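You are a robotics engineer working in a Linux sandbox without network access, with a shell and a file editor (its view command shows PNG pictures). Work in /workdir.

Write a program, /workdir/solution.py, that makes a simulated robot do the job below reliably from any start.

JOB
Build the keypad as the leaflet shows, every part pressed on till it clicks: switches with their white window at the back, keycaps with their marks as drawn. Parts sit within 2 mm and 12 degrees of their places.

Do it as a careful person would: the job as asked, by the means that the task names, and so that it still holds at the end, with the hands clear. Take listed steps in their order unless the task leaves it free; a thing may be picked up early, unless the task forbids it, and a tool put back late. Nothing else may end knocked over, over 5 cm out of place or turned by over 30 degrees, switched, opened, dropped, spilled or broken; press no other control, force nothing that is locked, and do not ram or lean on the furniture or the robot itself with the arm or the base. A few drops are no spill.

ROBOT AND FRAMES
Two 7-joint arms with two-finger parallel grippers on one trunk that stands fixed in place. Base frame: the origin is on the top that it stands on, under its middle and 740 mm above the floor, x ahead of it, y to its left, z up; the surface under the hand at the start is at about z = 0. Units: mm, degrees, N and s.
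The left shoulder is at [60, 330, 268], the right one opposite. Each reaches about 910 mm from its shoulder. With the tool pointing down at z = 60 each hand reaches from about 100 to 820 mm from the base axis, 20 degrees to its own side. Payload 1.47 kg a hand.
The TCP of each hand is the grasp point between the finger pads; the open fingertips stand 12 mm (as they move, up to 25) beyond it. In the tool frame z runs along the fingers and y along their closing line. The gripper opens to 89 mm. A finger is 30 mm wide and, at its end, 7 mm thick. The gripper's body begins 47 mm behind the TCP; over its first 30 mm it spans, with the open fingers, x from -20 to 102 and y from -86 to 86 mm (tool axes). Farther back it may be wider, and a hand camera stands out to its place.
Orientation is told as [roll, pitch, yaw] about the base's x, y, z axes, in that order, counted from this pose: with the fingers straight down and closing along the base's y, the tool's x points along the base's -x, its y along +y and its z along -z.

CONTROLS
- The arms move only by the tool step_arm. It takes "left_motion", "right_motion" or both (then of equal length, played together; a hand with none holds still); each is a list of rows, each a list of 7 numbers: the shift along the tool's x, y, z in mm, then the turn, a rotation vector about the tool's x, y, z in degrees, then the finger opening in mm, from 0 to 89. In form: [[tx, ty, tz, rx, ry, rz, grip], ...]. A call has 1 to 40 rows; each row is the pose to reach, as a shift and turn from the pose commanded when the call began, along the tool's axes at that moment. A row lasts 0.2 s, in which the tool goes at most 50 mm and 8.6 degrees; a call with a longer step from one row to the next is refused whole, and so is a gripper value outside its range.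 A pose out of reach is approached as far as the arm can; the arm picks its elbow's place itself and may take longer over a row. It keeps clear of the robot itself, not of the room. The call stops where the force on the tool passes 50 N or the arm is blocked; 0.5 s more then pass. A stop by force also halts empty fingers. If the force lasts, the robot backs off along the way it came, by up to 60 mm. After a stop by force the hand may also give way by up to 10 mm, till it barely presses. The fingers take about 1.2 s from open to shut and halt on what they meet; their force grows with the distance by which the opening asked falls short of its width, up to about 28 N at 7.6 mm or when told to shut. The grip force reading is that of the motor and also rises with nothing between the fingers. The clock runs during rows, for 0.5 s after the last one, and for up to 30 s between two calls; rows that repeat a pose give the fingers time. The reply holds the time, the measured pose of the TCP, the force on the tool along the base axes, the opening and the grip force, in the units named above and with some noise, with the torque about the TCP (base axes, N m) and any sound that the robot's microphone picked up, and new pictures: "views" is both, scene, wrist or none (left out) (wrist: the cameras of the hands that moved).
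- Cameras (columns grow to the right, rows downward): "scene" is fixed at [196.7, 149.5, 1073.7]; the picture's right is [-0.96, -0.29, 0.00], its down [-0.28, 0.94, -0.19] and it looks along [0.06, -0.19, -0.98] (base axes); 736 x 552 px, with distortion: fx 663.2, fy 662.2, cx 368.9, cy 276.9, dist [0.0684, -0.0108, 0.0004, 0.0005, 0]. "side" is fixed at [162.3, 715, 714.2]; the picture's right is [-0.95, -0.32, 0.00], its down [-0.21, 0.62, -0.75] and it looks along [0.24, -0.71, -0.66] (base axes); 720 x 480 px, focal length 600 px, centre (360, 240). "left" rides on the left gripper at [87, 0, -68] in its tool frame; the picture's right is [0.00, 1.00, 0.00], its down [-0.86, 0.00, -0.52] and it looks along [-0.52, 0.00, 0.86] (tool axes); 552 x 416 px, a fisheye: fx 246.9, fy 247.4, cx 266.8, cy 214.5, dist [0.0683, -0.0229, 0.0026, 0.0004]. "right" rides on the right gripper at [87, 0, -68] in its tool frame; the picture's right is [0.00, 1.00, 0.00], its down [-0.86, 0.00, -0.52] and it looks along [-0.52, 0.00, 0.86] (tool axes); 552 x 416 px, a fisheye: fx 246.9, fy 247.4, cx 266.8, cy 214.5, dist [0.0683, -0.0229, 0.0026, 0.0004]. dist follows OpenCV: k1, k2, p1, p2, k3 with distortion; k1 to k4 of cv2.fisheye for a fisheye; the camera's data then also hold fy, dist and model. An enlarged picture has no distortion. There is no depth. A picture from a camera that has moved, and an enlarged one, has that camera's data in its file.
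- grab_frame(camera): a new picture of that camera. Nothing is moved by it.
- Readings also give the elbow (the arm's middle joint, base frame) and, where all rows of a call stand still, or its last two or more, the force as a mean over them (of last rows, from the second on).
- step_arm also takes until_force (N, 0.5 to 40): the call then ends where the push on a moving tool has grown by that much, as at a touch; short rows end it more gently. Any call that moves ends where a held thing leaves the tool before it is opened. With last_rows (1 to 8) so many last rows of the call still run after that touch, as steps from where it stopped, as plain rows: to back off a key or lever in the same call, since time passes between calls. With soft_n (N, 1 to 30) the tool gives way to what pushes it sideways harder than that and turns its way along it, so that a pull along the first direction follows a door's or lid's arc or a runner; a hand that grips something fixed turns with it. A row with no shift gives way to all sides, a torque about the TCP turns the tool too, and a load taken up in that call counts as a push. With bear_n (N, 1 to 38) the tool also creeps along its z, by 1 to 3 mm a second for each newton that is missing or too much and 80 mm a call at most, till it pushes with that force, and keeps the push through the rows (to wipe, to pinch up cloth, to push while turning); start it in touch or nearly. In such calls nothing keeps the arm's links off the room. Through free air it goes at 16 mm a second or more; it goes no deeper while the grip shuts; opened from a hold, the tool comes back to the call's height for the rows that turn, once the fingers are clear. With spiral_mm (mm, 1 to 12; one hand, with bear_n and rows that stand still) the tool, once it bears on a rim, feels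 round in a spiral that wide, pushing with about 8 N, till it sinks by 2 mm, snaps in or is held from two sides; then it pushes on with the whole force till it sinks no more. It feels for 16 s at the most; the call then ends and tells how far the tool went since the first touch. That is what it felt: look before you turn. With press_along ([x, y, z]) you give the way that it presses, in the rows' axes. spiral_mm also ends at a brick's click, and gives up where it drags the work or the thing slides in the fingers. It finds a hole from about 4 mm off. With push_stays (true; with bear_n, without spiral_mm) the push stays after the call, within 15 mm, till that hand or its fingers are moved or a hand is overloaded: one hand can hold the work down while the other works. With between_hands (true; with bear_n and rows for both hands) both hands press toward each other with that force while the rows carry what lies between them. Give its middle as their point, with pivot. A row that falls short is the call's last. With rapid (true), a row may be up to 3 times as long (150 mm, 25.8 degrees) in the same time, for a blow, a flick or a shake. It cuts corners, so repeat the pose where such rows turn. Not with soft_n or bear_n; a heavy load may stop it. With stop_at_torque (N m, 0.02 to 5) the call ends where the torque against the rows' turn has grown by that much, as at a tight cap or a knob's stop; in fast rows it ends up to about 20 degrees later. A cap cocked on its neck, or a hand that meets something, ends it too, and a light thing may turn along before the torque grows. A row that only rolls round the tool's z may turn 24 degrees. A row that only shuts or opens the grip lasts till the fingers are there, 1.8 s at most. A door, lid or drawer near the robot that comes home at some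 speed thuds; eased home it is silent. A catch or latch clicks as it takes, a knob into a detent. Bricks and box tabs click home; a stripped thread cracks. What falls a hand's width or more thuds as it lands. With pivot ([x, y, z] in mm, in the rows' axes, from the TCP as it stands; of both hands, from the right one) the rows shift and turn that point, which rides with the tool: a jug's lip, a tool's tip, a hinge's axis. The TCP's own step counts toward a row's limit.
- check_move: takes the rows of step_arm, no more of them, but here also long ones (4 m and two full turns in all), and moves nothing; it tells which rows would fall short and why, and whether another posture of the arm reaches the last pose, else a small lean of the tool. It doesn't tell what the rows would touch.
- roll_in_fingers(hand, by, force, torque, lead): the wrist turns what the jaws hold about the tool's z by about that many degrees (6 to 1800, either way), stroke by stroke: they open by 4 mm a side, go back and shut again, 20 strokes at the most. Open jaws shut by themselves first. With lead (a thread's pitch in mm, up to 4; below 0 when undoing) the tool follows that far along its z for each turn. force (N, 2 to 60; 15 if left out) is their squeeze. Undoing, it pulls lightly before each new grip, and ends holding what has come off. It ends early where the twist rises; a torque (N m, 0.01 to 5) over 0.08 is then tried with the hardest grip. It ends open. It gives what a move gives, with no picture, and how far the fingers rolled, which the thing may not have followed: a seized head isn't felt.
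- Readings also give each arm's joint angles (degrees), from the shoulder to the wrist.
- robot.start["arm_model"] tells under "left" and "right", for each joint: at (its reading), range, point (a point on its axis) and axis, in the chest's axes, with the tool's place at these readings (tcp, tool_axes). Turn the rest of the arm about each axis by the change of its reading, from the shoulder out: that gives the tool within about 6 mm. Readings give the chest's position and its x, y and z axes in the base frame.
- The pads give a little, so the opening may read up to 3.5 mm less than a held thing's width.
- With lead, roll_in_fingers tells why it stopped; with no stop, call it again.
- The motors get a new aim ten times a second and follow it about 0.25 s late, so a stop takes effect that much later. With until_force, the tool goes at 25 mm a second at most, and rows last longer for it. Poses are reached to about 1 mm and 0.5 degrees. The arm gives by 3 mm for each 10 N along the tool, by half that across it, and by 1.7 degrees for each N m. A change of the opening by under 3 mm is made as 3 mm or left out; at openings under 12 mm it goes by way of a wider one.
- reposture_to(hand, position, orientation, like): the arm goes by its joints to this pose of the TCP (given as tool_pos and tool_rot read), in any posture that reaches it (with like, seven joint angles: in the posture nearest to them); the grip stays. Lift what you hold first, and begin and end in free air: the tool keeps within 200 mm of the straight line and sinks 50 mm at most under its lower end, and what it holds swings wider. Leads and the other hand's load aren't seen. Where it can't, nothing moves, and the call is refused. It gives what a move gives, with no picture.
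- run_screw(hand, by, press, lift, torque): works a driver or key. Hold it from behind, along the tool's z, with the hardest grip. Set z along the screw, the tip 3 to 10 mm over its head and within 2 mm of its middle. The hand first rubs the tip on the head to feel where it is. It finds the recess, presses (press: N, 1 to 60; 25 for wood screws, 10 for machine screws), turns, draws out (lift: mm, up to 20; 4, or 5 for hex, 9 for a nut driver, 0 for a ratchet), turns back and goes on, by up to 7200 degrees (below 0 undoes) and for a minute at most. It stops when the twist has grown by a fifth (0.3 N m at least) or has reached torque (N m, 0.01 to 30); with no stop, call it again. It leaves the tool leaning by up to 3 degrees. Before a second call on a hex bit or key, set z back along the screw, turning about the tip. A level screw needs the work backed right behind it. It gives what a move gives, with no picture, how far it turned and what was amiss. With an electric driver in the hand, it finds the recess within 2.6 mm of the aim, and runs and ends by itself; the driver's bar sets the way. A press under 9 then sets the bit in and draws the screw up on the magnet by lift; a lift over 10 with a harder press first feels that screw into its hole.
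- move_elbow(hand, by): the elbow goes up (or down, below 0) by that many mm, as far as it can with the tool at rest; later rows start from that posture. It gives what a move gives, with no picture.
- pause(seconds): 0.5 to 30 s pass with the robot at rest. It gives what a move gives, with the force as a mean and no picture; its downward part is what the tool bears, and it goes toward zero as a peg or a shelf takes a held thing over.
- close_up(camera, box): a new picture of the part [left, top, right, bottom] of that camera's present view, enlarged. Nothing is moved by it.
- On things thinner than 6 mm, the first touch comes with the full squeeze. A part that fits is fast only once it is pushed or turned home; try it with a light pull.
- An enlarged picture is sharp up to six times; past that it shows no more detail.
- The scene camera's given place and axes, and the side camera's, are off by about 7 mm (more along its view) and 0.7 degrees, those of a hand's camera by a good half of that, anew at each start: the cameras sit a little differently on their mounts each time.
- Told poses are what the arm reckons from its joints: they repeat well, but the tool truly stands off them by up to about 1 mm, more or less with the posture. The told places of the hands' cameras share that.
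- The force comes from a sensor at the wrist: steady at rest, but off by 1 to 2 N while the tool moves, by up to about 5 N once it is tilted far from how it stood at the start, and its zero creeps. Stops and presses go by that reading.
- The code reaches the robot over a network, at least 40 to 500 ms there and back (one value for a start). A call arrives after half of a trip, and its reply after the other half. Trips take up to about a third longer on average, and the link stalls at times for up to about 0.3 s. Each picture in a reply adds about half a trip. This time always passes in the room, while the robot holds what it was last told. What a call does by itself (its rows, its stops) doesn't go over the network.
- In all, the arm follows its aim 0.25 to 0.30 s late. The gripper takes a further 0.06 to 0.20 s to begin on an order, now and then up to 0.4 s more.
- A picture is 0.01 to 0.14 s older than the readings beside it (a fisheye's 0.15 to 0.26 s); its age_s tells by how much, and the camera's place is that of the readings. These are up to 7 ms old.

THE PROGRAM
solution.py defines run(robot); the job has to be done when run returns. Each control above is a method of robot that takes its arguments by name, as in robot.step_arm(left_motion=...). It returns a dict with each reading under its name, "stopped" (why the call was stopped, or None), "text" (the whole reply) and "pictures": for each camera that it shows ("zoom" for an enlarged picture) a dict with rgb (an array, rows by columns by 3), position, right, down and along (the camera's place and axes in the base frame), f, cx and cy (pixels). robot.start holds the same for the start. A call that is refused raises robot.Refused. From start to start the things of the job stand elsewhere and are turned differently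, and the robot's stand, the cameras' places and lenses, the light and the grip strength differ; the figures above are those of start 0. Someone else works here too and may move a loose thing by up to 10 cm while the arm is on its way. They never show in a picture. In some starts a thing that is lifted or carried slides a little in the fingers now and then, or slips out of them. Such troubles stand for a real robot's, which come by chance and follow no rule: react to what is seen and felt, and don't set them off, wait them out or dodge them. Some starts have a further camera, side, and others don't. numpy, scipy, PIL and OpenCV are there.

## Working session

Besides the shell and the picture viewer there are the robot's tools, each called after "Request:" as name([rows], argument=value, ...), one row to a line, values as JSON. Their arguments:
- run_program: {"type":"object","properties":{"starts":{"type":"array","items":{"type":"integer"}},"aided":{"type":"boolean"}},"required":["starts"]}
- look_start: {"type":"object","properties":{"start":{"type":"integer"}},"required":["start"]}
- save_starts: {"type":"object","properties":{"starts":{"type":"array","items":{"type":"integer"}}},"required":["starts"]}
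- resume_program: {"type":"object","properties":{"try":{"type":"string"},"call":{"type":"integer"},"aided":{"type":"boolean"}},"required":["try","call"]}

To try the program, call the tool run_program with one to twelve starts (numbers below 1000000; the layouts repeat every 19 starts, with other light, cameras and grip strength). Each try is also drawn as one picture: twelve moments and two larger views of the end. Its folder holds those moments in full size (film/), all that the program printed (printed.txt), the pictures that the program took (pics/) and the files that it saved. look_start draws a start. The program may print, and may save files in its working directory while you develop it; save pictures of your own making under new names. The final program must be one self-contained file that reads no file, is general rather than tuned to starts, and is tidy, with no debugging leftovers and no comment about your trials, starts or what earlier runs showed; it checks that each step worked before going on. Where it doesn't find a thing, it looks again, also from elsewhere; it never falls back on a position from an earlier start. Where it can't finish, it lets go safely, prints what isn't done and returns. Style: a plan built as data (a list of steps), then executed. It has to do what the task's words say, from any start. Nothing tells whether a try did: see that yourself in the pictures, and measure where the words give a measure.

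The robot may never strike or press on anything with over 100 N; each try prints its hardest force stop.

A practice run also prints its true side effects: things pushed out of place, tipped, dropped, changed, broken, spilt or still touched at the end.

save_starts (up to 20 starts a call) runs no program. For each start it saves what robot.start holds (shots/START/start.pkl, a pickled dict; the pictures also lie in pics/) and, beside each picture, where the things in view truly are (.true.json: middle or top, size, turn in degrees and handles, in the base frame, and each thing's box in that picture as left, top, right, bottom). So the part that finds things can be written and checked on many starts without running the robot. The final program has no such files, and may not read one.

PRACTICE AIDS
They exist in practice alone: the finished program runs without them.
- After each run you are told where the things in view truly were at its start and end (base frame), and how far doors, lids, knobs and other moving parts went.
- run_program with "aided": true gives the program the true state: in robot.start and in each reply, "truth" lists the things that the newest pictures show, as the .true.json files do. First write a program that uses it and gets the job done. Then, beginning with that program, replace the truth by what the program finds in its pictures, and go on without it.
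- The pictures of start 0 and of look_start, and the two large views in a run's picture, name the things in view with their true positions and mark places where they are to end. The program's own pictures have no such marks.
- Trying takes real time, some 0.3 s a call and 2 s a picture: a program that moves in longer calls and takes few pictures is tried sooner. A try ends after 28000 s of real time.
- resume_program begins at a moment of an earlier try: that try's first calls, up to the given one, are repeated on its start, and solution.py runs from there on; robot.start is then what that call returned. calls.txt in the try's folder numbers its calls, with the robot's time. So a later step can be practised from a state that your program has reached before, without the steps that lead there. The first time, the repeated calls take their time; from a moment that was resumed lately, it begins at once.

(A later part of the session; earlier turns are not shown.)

View /workdir/dev/m0.png

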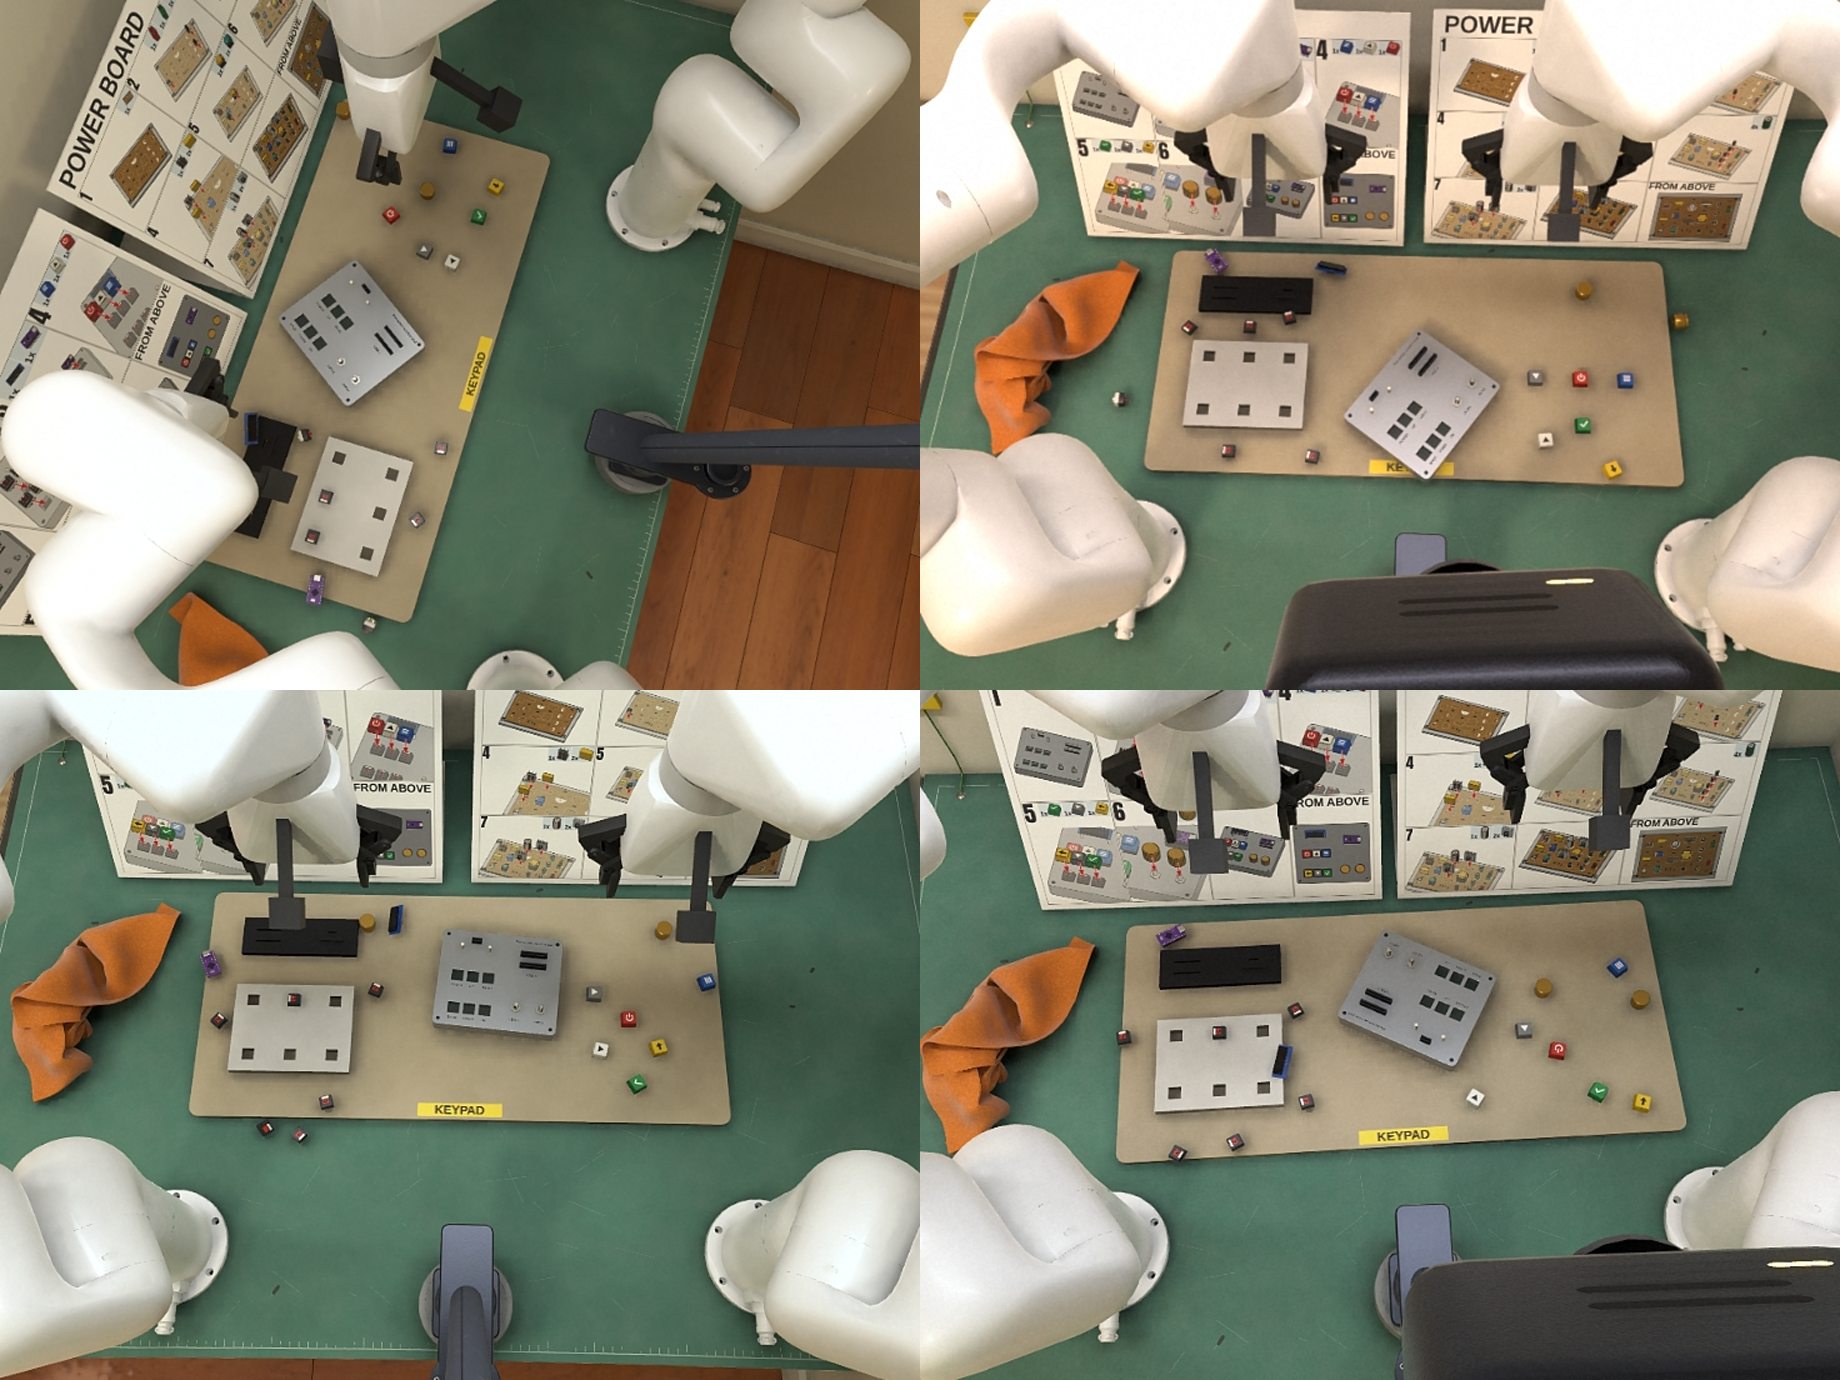

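```bash
cd /workdir; python3 -c "
import json,pickle
for i in range(19):
    d=pickle.load(open(f'shots/{i}/start.pkl','rb'))
    P=d.get('pictures',d)
    print('==',i,d['left_tool_pos'],d['left_tool_rot'],d['right_tool_pos'],d['right_tool_rot'],list(P), P['scene']['position'],P['scene']['f'], d['chest position'])
    seen={}
    for c in ['scene','left','right','side']:
        try: t=json.load(open(f'shots/{i}/pics/000_{c}.true.json'))
        except: continue
        for th in t['things']:
            seen[(th['name'],tuple(th['centre']))]=th
    for k in sorted(seen):
        th=seen[k]; print('  ',th['name'],[int(a) for a in th['centre']],int(th['yaw']),th['tilt'],[int(a) for a in th['foot_top_z']], {a:b for a,b in th.items() if a not in ('name','centre','size','yaw','tilt','foot_top_z','box')} or '', th['size'] if i==2 else '')
"
```

```text
== 0 [434.5, 159.3, 287.1] [0.0, 0.0, 0.0] [345.6, -183.5, 353.8] [0.0, -0.1, 0.0] ['scene', 'right', 'left', 'side'] [ 196.7  149.5 1073.7] 663.2 [-0.1, 0.1, 267.9]
   blue keycap [347, -331, 13] 101 0 [8, 19]  
   controller module [331, 272, 14] -80 0 [8, 21]  
   green keycap [280, -245, 13] -90 0 [8, 19]  
   grey keycap [335, -178, 13] -100 0 [8, 19]  
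   key switch [236, 66, 17] 9 0 [8, 26]  
   key switch [238, 159, 17] -34 0 [8, 26]  
   key switch [256, 294, 8] -6 99 [-1, 17]  
   key switch [355, 165, 19] 0 0 [10, 28]  
   key switch [355, 215, 19] 0 0 [10, 28]  
   key switch [406, 100, 16] 124 82 [7, 25]  
   keypad case [390, -42, 26] 146 0 [8, 43]  
   knurled knob [356, -258, 16] -73 0 [8, 24]  
   knurled knob [500, -335, 16] -61 0 [8, 24]  
   red keycap [393, -213, 13] 147 0 [8, 19]  
   white keycap [295, -173, 13] -9 0 [8, 19]  
   yellow keycap [270, -292, 13] -13 0 [8, 19]  
== 1 [362.5, 148.6, 317.3] [-0.1, 0.1, 0.2] [375.5, -111.1, 297.8] [0.0, 0.1, 0.0] ['scene', 'right', 'left', 'side'] [-123.1   21.9 1046.9] 728.2 [0.0, 0.0, 268.0]
   blue keycap [290, -250, 13] -90 0 [8, 19]  
   controller module [442, 271, 14] 39 0 [8, 21]  
   green keycap [230, -195, 13] -90 0 [8, 19]  
   grey keycap [290, -140, 13] -90 0 [8, 19]  
   key switch [179, 128, 17] -11 0 [8, 26]  
   key switch [183, 228, 17] 0 0 [8, 26]  
   key switch [248, 370, 8] 90 99 [-1, 17]  
   key switch [343, 294, 17] 54 0 [8, 26]  
   key switch [346, 218, 17] -91 0 [8, 26]  
   key switch [360, 169, 17] -71 0 [8, 26]  
   keypad case [249, -1, 26] -36 0 [8, 43]  
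   knurled knob [373, -324, 10] 12 87 [-4, 23]  
   knurled knob [410, -205, 16] 178 0 [8, 24]  
   red keycap [290, -195, 13] -90 0 [8, 19]  
   white keycap [209, -149, 13] -83 0 [8, 19]  
   yellow keycap [176, -226, 13] 24 0 [8, 19]  
== 2 [362.2, 147.4, 320.8] [0.0, 0.0, -0.1] [351.9, -171.5, 328.2] [0.1, 0.0, 0.0] ['scene', 'right', 'left', 'side'] [ -76.5   13.5 1040.3] 714.7 [0.0, 0.1, 268.0]
   blue keycap [391, -294, 13] -163 0 [8, 19]  [18.0, 18.0, 10.0]
   controller module [404, 323, 14] 24 0 [8, 21]  [34.0, 18.0, 13.0]
   green keycap [257, -201, 13] -149 0 [8, 19]  [18.0, 18.0, 10.0]
   grey keycap [373, -154, 13] -3 0 [8, 19]  [18.0, 18.0, 10.0]
   key switch [188, 197, 9] 140 0 [0, 18]  [16.0, 16.0, 18.0]
   key switch [196, 238, 8] -144 33 [-4, 20]  [16.0, 16.0, 18.0]
   key switch [226, 167, 17] -74 0 [8, 26]  [16.0, 16.0, 18.0]
   key switch [327, 304, 17] -130 0 [8, 26]  [16.0, 16.0, 18.0]
   key switch [355, 215, 19] 0 0 [10, 28]  [16.0, 16.0, 18.0]
   key switch [371, 116, 17] -111 0 [8, 26]  [16.0, 16.0, 18.0]
   keypad case [381, -35, 26] -96 0 [8, 43]  [150.0, 128.0, 35.0]
   knurled knob [460, -244, 16] -10 0 [8, 24]  [20.0, 20.0, 16.0]
   knurled knob [464, 131, 16] 46 0 [8, 24]  [20.0, 20.0, 16.0]
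   red keycap [340, -195, 13] -90 0 [8, 19]  [18.0, 18.0, 10.0]
   white keycap [298, -159, 13] 167 0 [8, 19]  [18.0, 18.0, 10.0]
   yellow keycap [303, -229, 13] -163 0 [8, 19]  [18.0, 18.0, 10.0]
== 3 [357.5, 160.5, 350.5] [0.0, 0.0, 0.1] [368.0, -135.2, 347.0] [0.0, 0.0, 0.0] ['scene', 'right', 'left', 'side'] [-129.    53.8 1011.4] 728.2 [-0.1, 0.1, 268.1]
   blue keycap [371, -260, 13] -145 0 [8, 19]  
   controller module [435, 278, 14] -62 0 [8, 21]  
   green keycap [214, -214, 13] -125 0 [8, 19]  
   grey keycap [293, -138, 13] -89 0 [8, 19]  
   key switch [160, 260, 17] 150 0 [8, 26]  
   key switch [170, 197, 17] 27 0 [8, 26]  
   key switch [213, 118, 17] 15 0 [8, 26]  
   key switch [301, 327, 17] -79 0 [8, 26]  
   key switch [302, 217, 19] 1 0 [10, 28]  
   key switch [327, 129, 17] 117 0 [8, 26]  
   keypad case [335, -15, 26] 62 0 [8, 43]  
   knurled knob [325, -278, 16] 110 0 [8, 24]  
   knurled knob [345, -166, 16] 94 0 [8, 24]  
   red keycap [266, -174, 13] 75 0 [8, 19]  
   white keycap [211, -73, 13] -126 0 [8, 19]  
   yellow keycap [199, -262, 13] 161 0 [8, 19]  
== 4 [424.7, 183.6, 259.3] [0.0, 0.0, 0.0] [354.1, -167.2, 357.2] [0.0, 0.0, 0.0] ['scene', 'right', 'left', 'side'] [ 128.3   -6.3 1101. ] 728.2 [0.1, -0.1, 268.0]
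   blue keycap [419, -322, 13] -12 0 [8, 19]  
   controller module [325, 307, 5] -3 173 [-3, 14]  
   green keycap [250, -251, 13] 123 0 [8, 19]  
   grey keycap [396, -167, 13] 176 0 [8, 19]  
   key switch [231, 215, 17] -151 0 [8, 26]  
   key switch [272, 50, 17] 171 0 [8, 26]  
   key switch [284, 166, 19] 0 0 [10, 28]  
   key switch [354, 116, 19] 0 0 [10, 28]  
   key switch [354, 166, 19] 0 0 [10, 28]  
   key switch [397, 226, 16] -103 99 [7, 25]  
   keypad case [377, 15, 26] -174 0 [8, 43]  
   knurled knob [335, -169, 16] -5 0 [8, 24]  
   knurled knob [459, -286, 16] -177 0 [8, 24]  
   red keycap [366, -248, 13] -26 0 [8, 19]  
   white keycap [260, -212, 13] -74 0 [8, 19]  
   yellow keycap [254, -409, 5] -24 0 [0, 11]  
== 5 [498.2, 374.3, 276.5] [0.0, 0.0, 0.2] [387.7, -50.1, 312.3] [0.0, 0.0, 0.1] ['scene', 'right', 'left', 'side'] [ 346.5 1011.2  448.2] 727.6 [0.1, 0.1, 268.1]
   blue keycap [381, -225, 13] 8 0 [8, 19]  
   controller module [435, 391, 11] 89 22 [-1, 23]  
   green keycap [134, -173, 5] -49 0 [0, 11]  
   grey keycap [340, -90, 13] -90 0 [8, 19]  
   key switch [231, 340, 17] 177 0 [8, 26]  
   key switch [246, 200, 17] 175 0 [8, 26]  
   key switch [285, 265, 19] 0 0 [10, 28]  
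   key switch [355, 215, 19] 0 0 [10, 28]  
   key switch [355, 265, 19] 0 0 [10, 28]  
   key switch [398, 321, 16] 21 99 [7, 25]  
   keypad case [363, 88, 26] 71 0 [8, 43]  
   knurled knob [334, -218, 16] 126 0 [8, 24]  
   knurled knob [483, -108, 16] -98 0 [8, 24]  
   red keycap [340, -145, 13] -90 0 [8, 19]  
   white keycap [280, -90, 13] 0 0 [8, 19]  
   yellow keycap [234, -297, 5] -79 0 [0, 11]  
== 6 [417.2, 200.6, 271.5] [0.0, 0.0, 0.0] [429.9, -170.1, 280.6] [-0.2, 0.0, 0.2] ['scene', 'right', 'left', 'side'] [ -49.    50.7 1048.7] 712.0 [0.1, -0.0, 267.9]
   blue keycap [384, -317, 10] -82 40 [0, 20]  
   controller module [433, 341, 11] 116 23 [-2, 24]  
   green keycap [230, -195, 13] -90 0 [8, 19]  
   grey keycap [290, -140, 13] -90 0 [8, 19]  
   key switch [180, 277, 17] 66 0 [8, 26]  
   key switch [222, 105, 17] -82 0 [8, 26]  
   key switch [235, 215, 19] 0 0 [10, 28]  
   key switch [288, 130, 17] 114 0 [8, 26]  
   key switch [305, 265, 19] 0 0 [10, 28]  
   key switch [354, 217, 16] -146 99 [7, 25]  
   keypad case [277, -18, 26] 49 0 [8, 43]  
   knurled knob [301, -281, 16] -140 0 [8, 24]  
   knurled knob [442, 122, 16] -139 0 [8, 24]  
   red keycap [334, -163, 13] -120 0 [8, 19]  
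   white keycap [230, -140, 13] 0 0 [8, 19]  
   yellow keycap [235, -285, 13] -34 0 [8, 19]  
== 7 [376.1, 109.3, 307.6] [0.1, -0.1, 0.0] [401.6, -230.3, 332.7] [0.0, 0.0, 0.1] ['scene', 'right', 'left', 'side'] [ -92.8   -4.3 1009.8] 728.2 [0.1, -0.1, 268.1]
   blue keycap [389, -310, 13] -84 0 [8, 19]  
   controller module [404, 299, 5] -174 173 [-3, 14]  
   green keycap [232, -289, 13] 175 0 [8, 19]  
   grey keycap [396, -220, 13] -95 0 [8, 19]  
   key switch [287, 110, 19] 0 0 [10, 28]  
   key switch [287, 160, 19] 0 0 [10, 28]  
   key switch [289, 287, 8] 11 33 [-4, 20]  
   key switch [357, 110, 19] 0 0 [10, 28]  
   key switch [357, 160, 19] 0 0 [10, 28]  
   key switch [395, 217, 17] 128 0 [8, 26]  
   keypad case [302, -26, 26] 17 0 [8, 43]  
   knurled knob [474, -306, 16] 59 0 [8, 24]  
   knurled knob [479, -126, 16] 170 0 [8, 24]  
   red keycap [388, -252, 13] 84 0 [8, 19]  
   white keycap [255, -161, 13] 72 0 [8, 19]  
   yellow keycap [295, -311, 13] 51 0 [8, 19]  
== 8 [436.1, 154.7, 276.9] [0.0, 0.0, 0.0] [344.8, -185.3, 360.5] [-0.1, 0.0, 0.0] ['scene', 'right', 'left', 'side'] [-90.2  -3.  783.7] 312.3 [-0.0, -0.2, 268.1]
   blue keycap [349, -368, 10] -165 40 [0, 20]  
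   controller module [484, 184, 15] 118 5 [8, 22]  
   green keycap [260, -257, 13] 28 0 [8, 19]  
   grey keycap [352, -164, 13] 93 0 [8, 19]  
   key switch [183, 254, 8] -162 148 [-3, 20]  
   key switch [219, 55, 17] 32 0 [8, 26]  
   key switch [285, 165, 19] 0 0 [10, 28]  
   key switch [355, 115, 19] 0 0 [10, 28]  
   key switch [355, 165, 19] 0 0 [10, 28]  
   key switch [355, 215, 19] 0 0 [10, 28]  
   keypad case [345, -31, 26] 100 0 [8, 43]  
   knurled knob [404, -297, 16] 19 0 [8, 24]  
   knurled knob [503, -249, 16] 19 0 [8, 24]  
   red keycap [419, -248, 13] -179 0 [8, 19]  
   white keycap [246, -207, 13] 50 0 [8, 19]  
   yellow keycap [255, -357, 13] -151 0 [8, 19]  
== 9 [368.7, 130.8, 315.0] [0.0, 0.0, 0.0] [371.9, -123.1, 341.0] [0.1, 0.1, 0.0] ['scene', 'right', 'left', 'side'] [172.  836.3 631.9] 728.2 [-0.1, 0.1, 267.9]
   blue keycap [376, -293, 13] 2 0 [8, 19]  
   controller module [312, 300, 14] -176 0 [8, 21]  
   green keycap [259, -253, 13] -85 0 [8, 19]  
   grey keycap [340, -140, 13] -90 0 [8, 19]  
   key switch [187, 160, 9] 77 0 [0, 18]  
   key switch [234, 278, 17] 22 0 [8, 26]  
   key switch [285, 215, 19] 0 0 [10, 28]  
   key switch [320, 116, 17] -16 0 [8, 26]  
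   key switch [355, 215, 19] 0 0 [10, 28]  
   key switch [366, 313, 17] 49 0 [8, 26]  
   keypad case [339, 5, 26] 20 0 [8, 43]  
   knurled knob [375, -213, 16] 66 0 [8, 24]  
   knurled knob [471, 1, 16] 16 0 [8, 24]  
   red keycap [353, -174, 13] -81 0 [8, 19]  
   white keycap [226, -113, 13] -109 0 [8, 19]  
   yellow keycap [266, -317, 10] 62 27 [0, 20]  
== 10 [368.2, 132.5, 337.8] [0.2, -0.1, -0.1] [427.8, -176.5, 279.2] [0.0, 0.0, 0.0] ['scene', 'right', 'left', 'side'] [280.  754.8 661.1] 661.2 [0.0, 0.1, 268.1]
   blue keycap [363, -294, 13] -161 0 [8, 19]  
   controller module [376, 276, 14] 52 0 [8, 21]  
   green keycap [245, -249, 13] 36 0 [8, 19]  
   grey keycap [360, -174, 13] -80 0 [8, 19]  
   key switch [282, 213, 19] 0 0 [10, 28]  
   key switch [283, 113, 19] 0 0 [10, 28]  
   key switch [283, 163, 19] 0 0 [10, 28]  
   key switch [393, 147, 17] 128 0 [8, 26]  
   key switch [442, 56, 17] -9 0 [8, 26]  
   key switch [460, 256, 17] -161 0 [8, 26]  
   keypad case [359, -42, 26] -90 0 [8, 43]  
   knurled knob [384, 101, 16] 134 0 [8, 24]  
   knurled knob [495, -348, 16] -21 0 [8, 24]  
   red keycap [307, -220, 13] 135 0 [8, 19]  
   white keycap [252, -94, 13] -174 0 [8, 19]  
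   yellow keycap [289, -296, 13] 174 0 [8, 19]  
== 11 [386.9, 59.9, 324.3] [-0.2, -0.1, 0.0] [357.2, -294.2, 350.7] [0.0, 0.0, 0.0] ['scene', 'right', 'left', 'side'] [ -92.2   15.2 1054.5] 728.2 [-0.1, 0.1, 268.0]
   blue keycap [310, -367, 13] 105 0 [8, 19]  
   controller module [341, 159, 14] 5 0 [8, 21]  
   green keycap [239, -320, 13] -31 0 [8, 19]  
   grey keycap [369, -256, 13] -163 0 [8, 19]  
   key switch [173, 100, 17] 124 0 [8, 26]  
   key switch [182, 59, 17] -170 0 [8, 26]  
   key switch [203, 212, 17] -26 0 [8, 26]  
   key switch [302, 129, 19] 1 0 [10, 28]  
   key switch [346, 38, 17] -50 0 [8, 26]  
   key switch [354, 193, 17] -69 0 [8, 26]  
   keypad case [295, -69, 26] -15 0 [8, 43]  
   knurled knob [338, -418, 8] -112 0 [0, 16]  
   knurled knob [408, -194, 16] -26 0 [8, 24]  
   red keycap [304, -288, 13] 28 0 [8, 19]  
   white keycap [202, -216, 13] 71 0 [8, 19]  
   yellow keycap [245, -381, 13] -55 0 [8, 19]  
== 12 [387.2, 253.5, 342.6] [0.0, 0.0, 0.0] [431.5, -165.8, 279.9] [-0.1, 0.0, 0.2] ['scene', 'right', 'left', 'side'] [350.1 819.5 646.9] 612.9 [0.0, 0.1, 268.0]
   blue keycap [335, -277, 13] -70 0 [8, 19]  
   controller module [326, 330, 14] -64 0 [8, 21]  
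   green keycap [254, -204, 13] 1 0 [8, 19]  
   grey keycap [340, -140, 13] -90 0 [8, 19]  
   key switch [247, 140, 17] -56 0 [8, 26]  
   key switch [277, 368, 8] -179 148 [-3, 20]  
   key switch [285, 215, 19] 0 0 [10, 28]  
   key switch [355, 215, 19] 0 0 [10, 28]  
   key switch [391, 168, 17] 87 0 [8, 26]  
   key switch [409, 232, 17] 11 0 [8, 26]  
   keypad case [380, 27, 26] 99 0 [8, 43]  
   knurled knob [387, -130, 16] -115 0 [8, 24]  
   knurled knob [388, -281, 16] -71 0 [8, 24]  
   red keycap [340, -195, 13] -90 0 [8, 19]  
   white keycap [298, -129, 13] 54 0 [8, 19]  
   yellow keycap [196, -268, 8] -73 98 [-1, 18]  
== 13 [366.3, 138.3, 310.6] [0.0, 0.0, 0.1] [391.1, -247.1, 290.2] [-0.1, -0.2, 0.2] ['scene', 'right', 'left', 'side'] [ -91.2   17.8 1044.8] 728.2 [-0.1, 0.0, 268.0]
   blue keycap [336, -355, 13] -23 0 [8, 19]  
   controller module [413, 285, 13] 78 35 [-2, 29]  
   green keycap [202, -243, 10] 26 30 [0, 20]  
   grey keycap [397, -195, 13] 73 0 [8, 19]  
   key switch [284, 255, 17] 144 0 [8, 26]  
   key switch [285, 115, 19] 0 0 [10, 28]  
   key switch [285, 165, 19] 0 0 [10, 28]  
   key switch [355, 115, 19] 0 0 [10, 28]  
   key switch [355, 165, 19] 0 0 [10, 28]  
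   key switch [462, 265, 17] -62 0 [8, 26]  
   keypad case [316, -57, 26] -76 0 [8, 43]  
   knurled knob [450, 56, 16] 90 0 [8, 24]  
   knurled knob [500, -325, 16] -10 0 [8, 24]  
   red keycap [340, -245, 13] -90 0 [8, 19]  
   white keycap [250, -178, 13] 146 0 [8, 19]  
   yellow keycap [251, -337, 13] -85 0 [8, 19]  
== 14 [363.3, 147.5, 312.2] [0.0, -0.1, 0.0] [440.5, -142.7, 281.5] [0.0, 0.0, -0.1] ['scene', 'right', 'left', 'side'] [  16.9   71.7 1071.5] 727.3 [0.1, 0.1, 268.0]
   blue keycap [366, -283, 13] 152 0 [8, 19]  
   controller module [445, 314, 12] 42 24 [-1, 25]  
   green keycap [273, -219, 13] -90 0 [8, 19]  
   grey keycap [333, -163, 13] -90 0 [8, 19]  
   key switch [217, 273, 17] -155 0 [8, 26]  
   key switch [223, 59, 17] -17 0 [8, 26]  
   key switch [275, 191, 19] 0 0 [10, 28]  
   key switch [345, 192, 19] 0 0 [10, 28]  
   key switch [345, 242, 19] 0 0 [10, 28]  
   key switch [346, 142, 19] 0 0 [10, 28]  
   keypad case [385, 30, 26] 18 0 [8, 43]  
   knurled knob [448, -301, 16] -15 0 [8, 24]  
   knurled knob [496, -84, 16] -69 0 [8, 24]  
   red keycap [397, -202, 13] -135 0 [8, 19]  
   white keycap [235, -92, 13] 96 0 [8, 19]  
   yellow keycap [274, -274, 13] -180 0 [8, 19]  
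== 15 [462.4, 19.7, 354.6] [0.0, 0.0, 0.0] [466.2, -391.1, 284.4] [0.0, 0.0, 0.0] ['scene', 'right', 'left', 'side'] [213.9 711.4 673.9] 694.3 [0.0, -0.1, 268.1]
   blue keycap [311, -393, 13] 120 0 [8, 19]  
   controller module [466, 227, 14] -111 0 [8, 21]  
   green keycap [202, -313, 10] 11 37 [0, 20]  
   grey keycap [340, -240, 13] -90 0 [8, 19]  
   key switch [194, 54, 9] -19 0 [0, 18]  
   key switch [246, 204, 17] -64 0 [8, 26]  
   key switch [285, 115, 19] 0 0 [10, 28]  
   key switch [355, 115, 19] 0 0 [10, 28]  
   key switch [380, 23, 17] 99 0 [8, 26]  
   key switch [407, 156, 17] 87 0 [8, 26]  
   keypad case [412, -132, 26] -81 0 [8, 43]  
   knurled knob [472, -370, 16] -121 0 [8, 24]  
   knurled knob [504, 2, 16] -15 0 [8, 24]  
   red keycap [340, -295, 13] -90 0 [8, 19]  
   white keycap [171, -200, 5] -11 0 [0, 11]  
   yellow keycap [252, -374, 13] -85 0 [8, 19]  
== 16 [366.1, 137.1, 327.4] [0.0, 0.1, -0.1] [404.8, -224.0, 305.4] [0.0, 0.0, 0.0] ['scene', 'right', 'left', 'side'] [  35.3 -235.1 1020.2] 727.0 [-0.2, -0.1, 267.8]
   blue keycap [335, -322, 13] -60 0 [8, 19]  
   controller module [468, 251, 14] -165 0 [8, 21]  
   green keycap [250, -267, 13] 95 0 [8, 19]  
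   grey keycap [340, -190, 13] -90 0 [8, 19]  
   key switch [186, 243, 9] -11 129 [-3, 21]  
   key switch [244, 127, 17] -153 0 [8, 26]  
   key switch [285, 165, 19] 0 0 [10, 28]  
   key switch [357, 276, 17] -5 0 [8, 26]  
   key switch [385, 105, 17] -89 0 [8, 26]  
   key switch [397, 165, 16] 29 99 [7, 25]  
   keypad case [374, -63, 26] 44 0 [8, 43]  
   knurled knob [469, -199, 16] 7 0 [8, 24]  
   knurled knob [500, -309, 16] -23 0 [8, 24]  
   red keycap [340, -245, 13] -90 0 [8, 19]  
   white keycap [239, -183, 13] 101 0 [8, 19]  
   yellow keycap [189, -300, 5] 32 0 [0, 11]  
== 17 [432.5, 166.3, 251.5] [0.0, 0.0, 0.1] [419.2, -196.9, 271.4] [-0.4, 0.0, -0.2] ['scene', 'right', 'left', 'side'] [ -85.2  -21.8 1023.5] 728.2 [-0.0, -0.0, 267.9]
   blue keycap [425, -276, 13] -47 0 [8, 19]  
   controller module [387, 268, 14] 46 0 [8, 21]  
   green keycap [254, -252, 13] -1 0 [8, 19]  
   grey keycap [359, -146, 13] 26 0 [8, 19]  
   key switch [221, 148, 17] -112 0 [8, 26]  
   key switch [273, 78, 17] -95 0 [8, 26]  
   key switch [282, 214, 19] 0 0 [10, 28]  
   key switch [352, 165, 19] 0 0 [10, 28]  
   key switch [385, 222, 17] 152 0 [8, 26]  
   key switch [407, 64, 17] 128 0 [8, 26]  
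   keypad case [358, -40, 26] -90 0 [8, 43]  
   knurled knob [430, -357, 16] 19 0 [8, 24]  
   knurled knob [474, -157, 16] -9 0 [8, 24]  
   red keycap [343, -215, 13] -165 0 [8, 19]  
   white keycap [260, -134, 13] 95 0 [8, 19]  
   yellow keycap [292, -326, 13] 143 0 [8, 19]  
== 18 [388.2, 374.9, 319.7] [0.0, 0.0, 0.1] [461.8, -28.3, 326.0] [0.0, 0.0, 0.1] ['scene', 'right', 'left', 'side'] [ 59.2 889.2 715. ] 724.1 [-0.1, 0.1, 268.1]
   blue keycap [358, -215, 11] 46 31 [0, 22]  
   controller module [490, 412, 14] -125 0 [8, 21]  
   green keycap [166, -125, 5] -134 0 [0, 11]  
   grey keycap [320, -60, 13] 149 0 [8, 19]  
   key switch [250, 190, 17] 69 0 [8, 26]  
   key switch [250, 393, 17] -94 0 [8, 26]  
   key switch [285, 316, 19] 0 0 [10, 28]  
   key switch [388, 376, 16] -49 99 [7, 25]  
   key switch [404, 326, 17] -57 0 [8, 26]  
   key switch [408, 225, 17] 132 0 [8, 26]  
   keypad case [305, 94, 26] 176 0 [8, 43]  
   knurled knob [472, 210, 16] 153 0 [8, 24]  
   knurled knob [502, -116, 16] -130 0 [8, 24]  
   red keycap [358, -79, 13] 61 0 [8, 19]  
   white keycap [247, 1, 13] 110 0 [8, 19]  
   yellow keycap [283, -187, 13] 29 0 [8, 19]  
```

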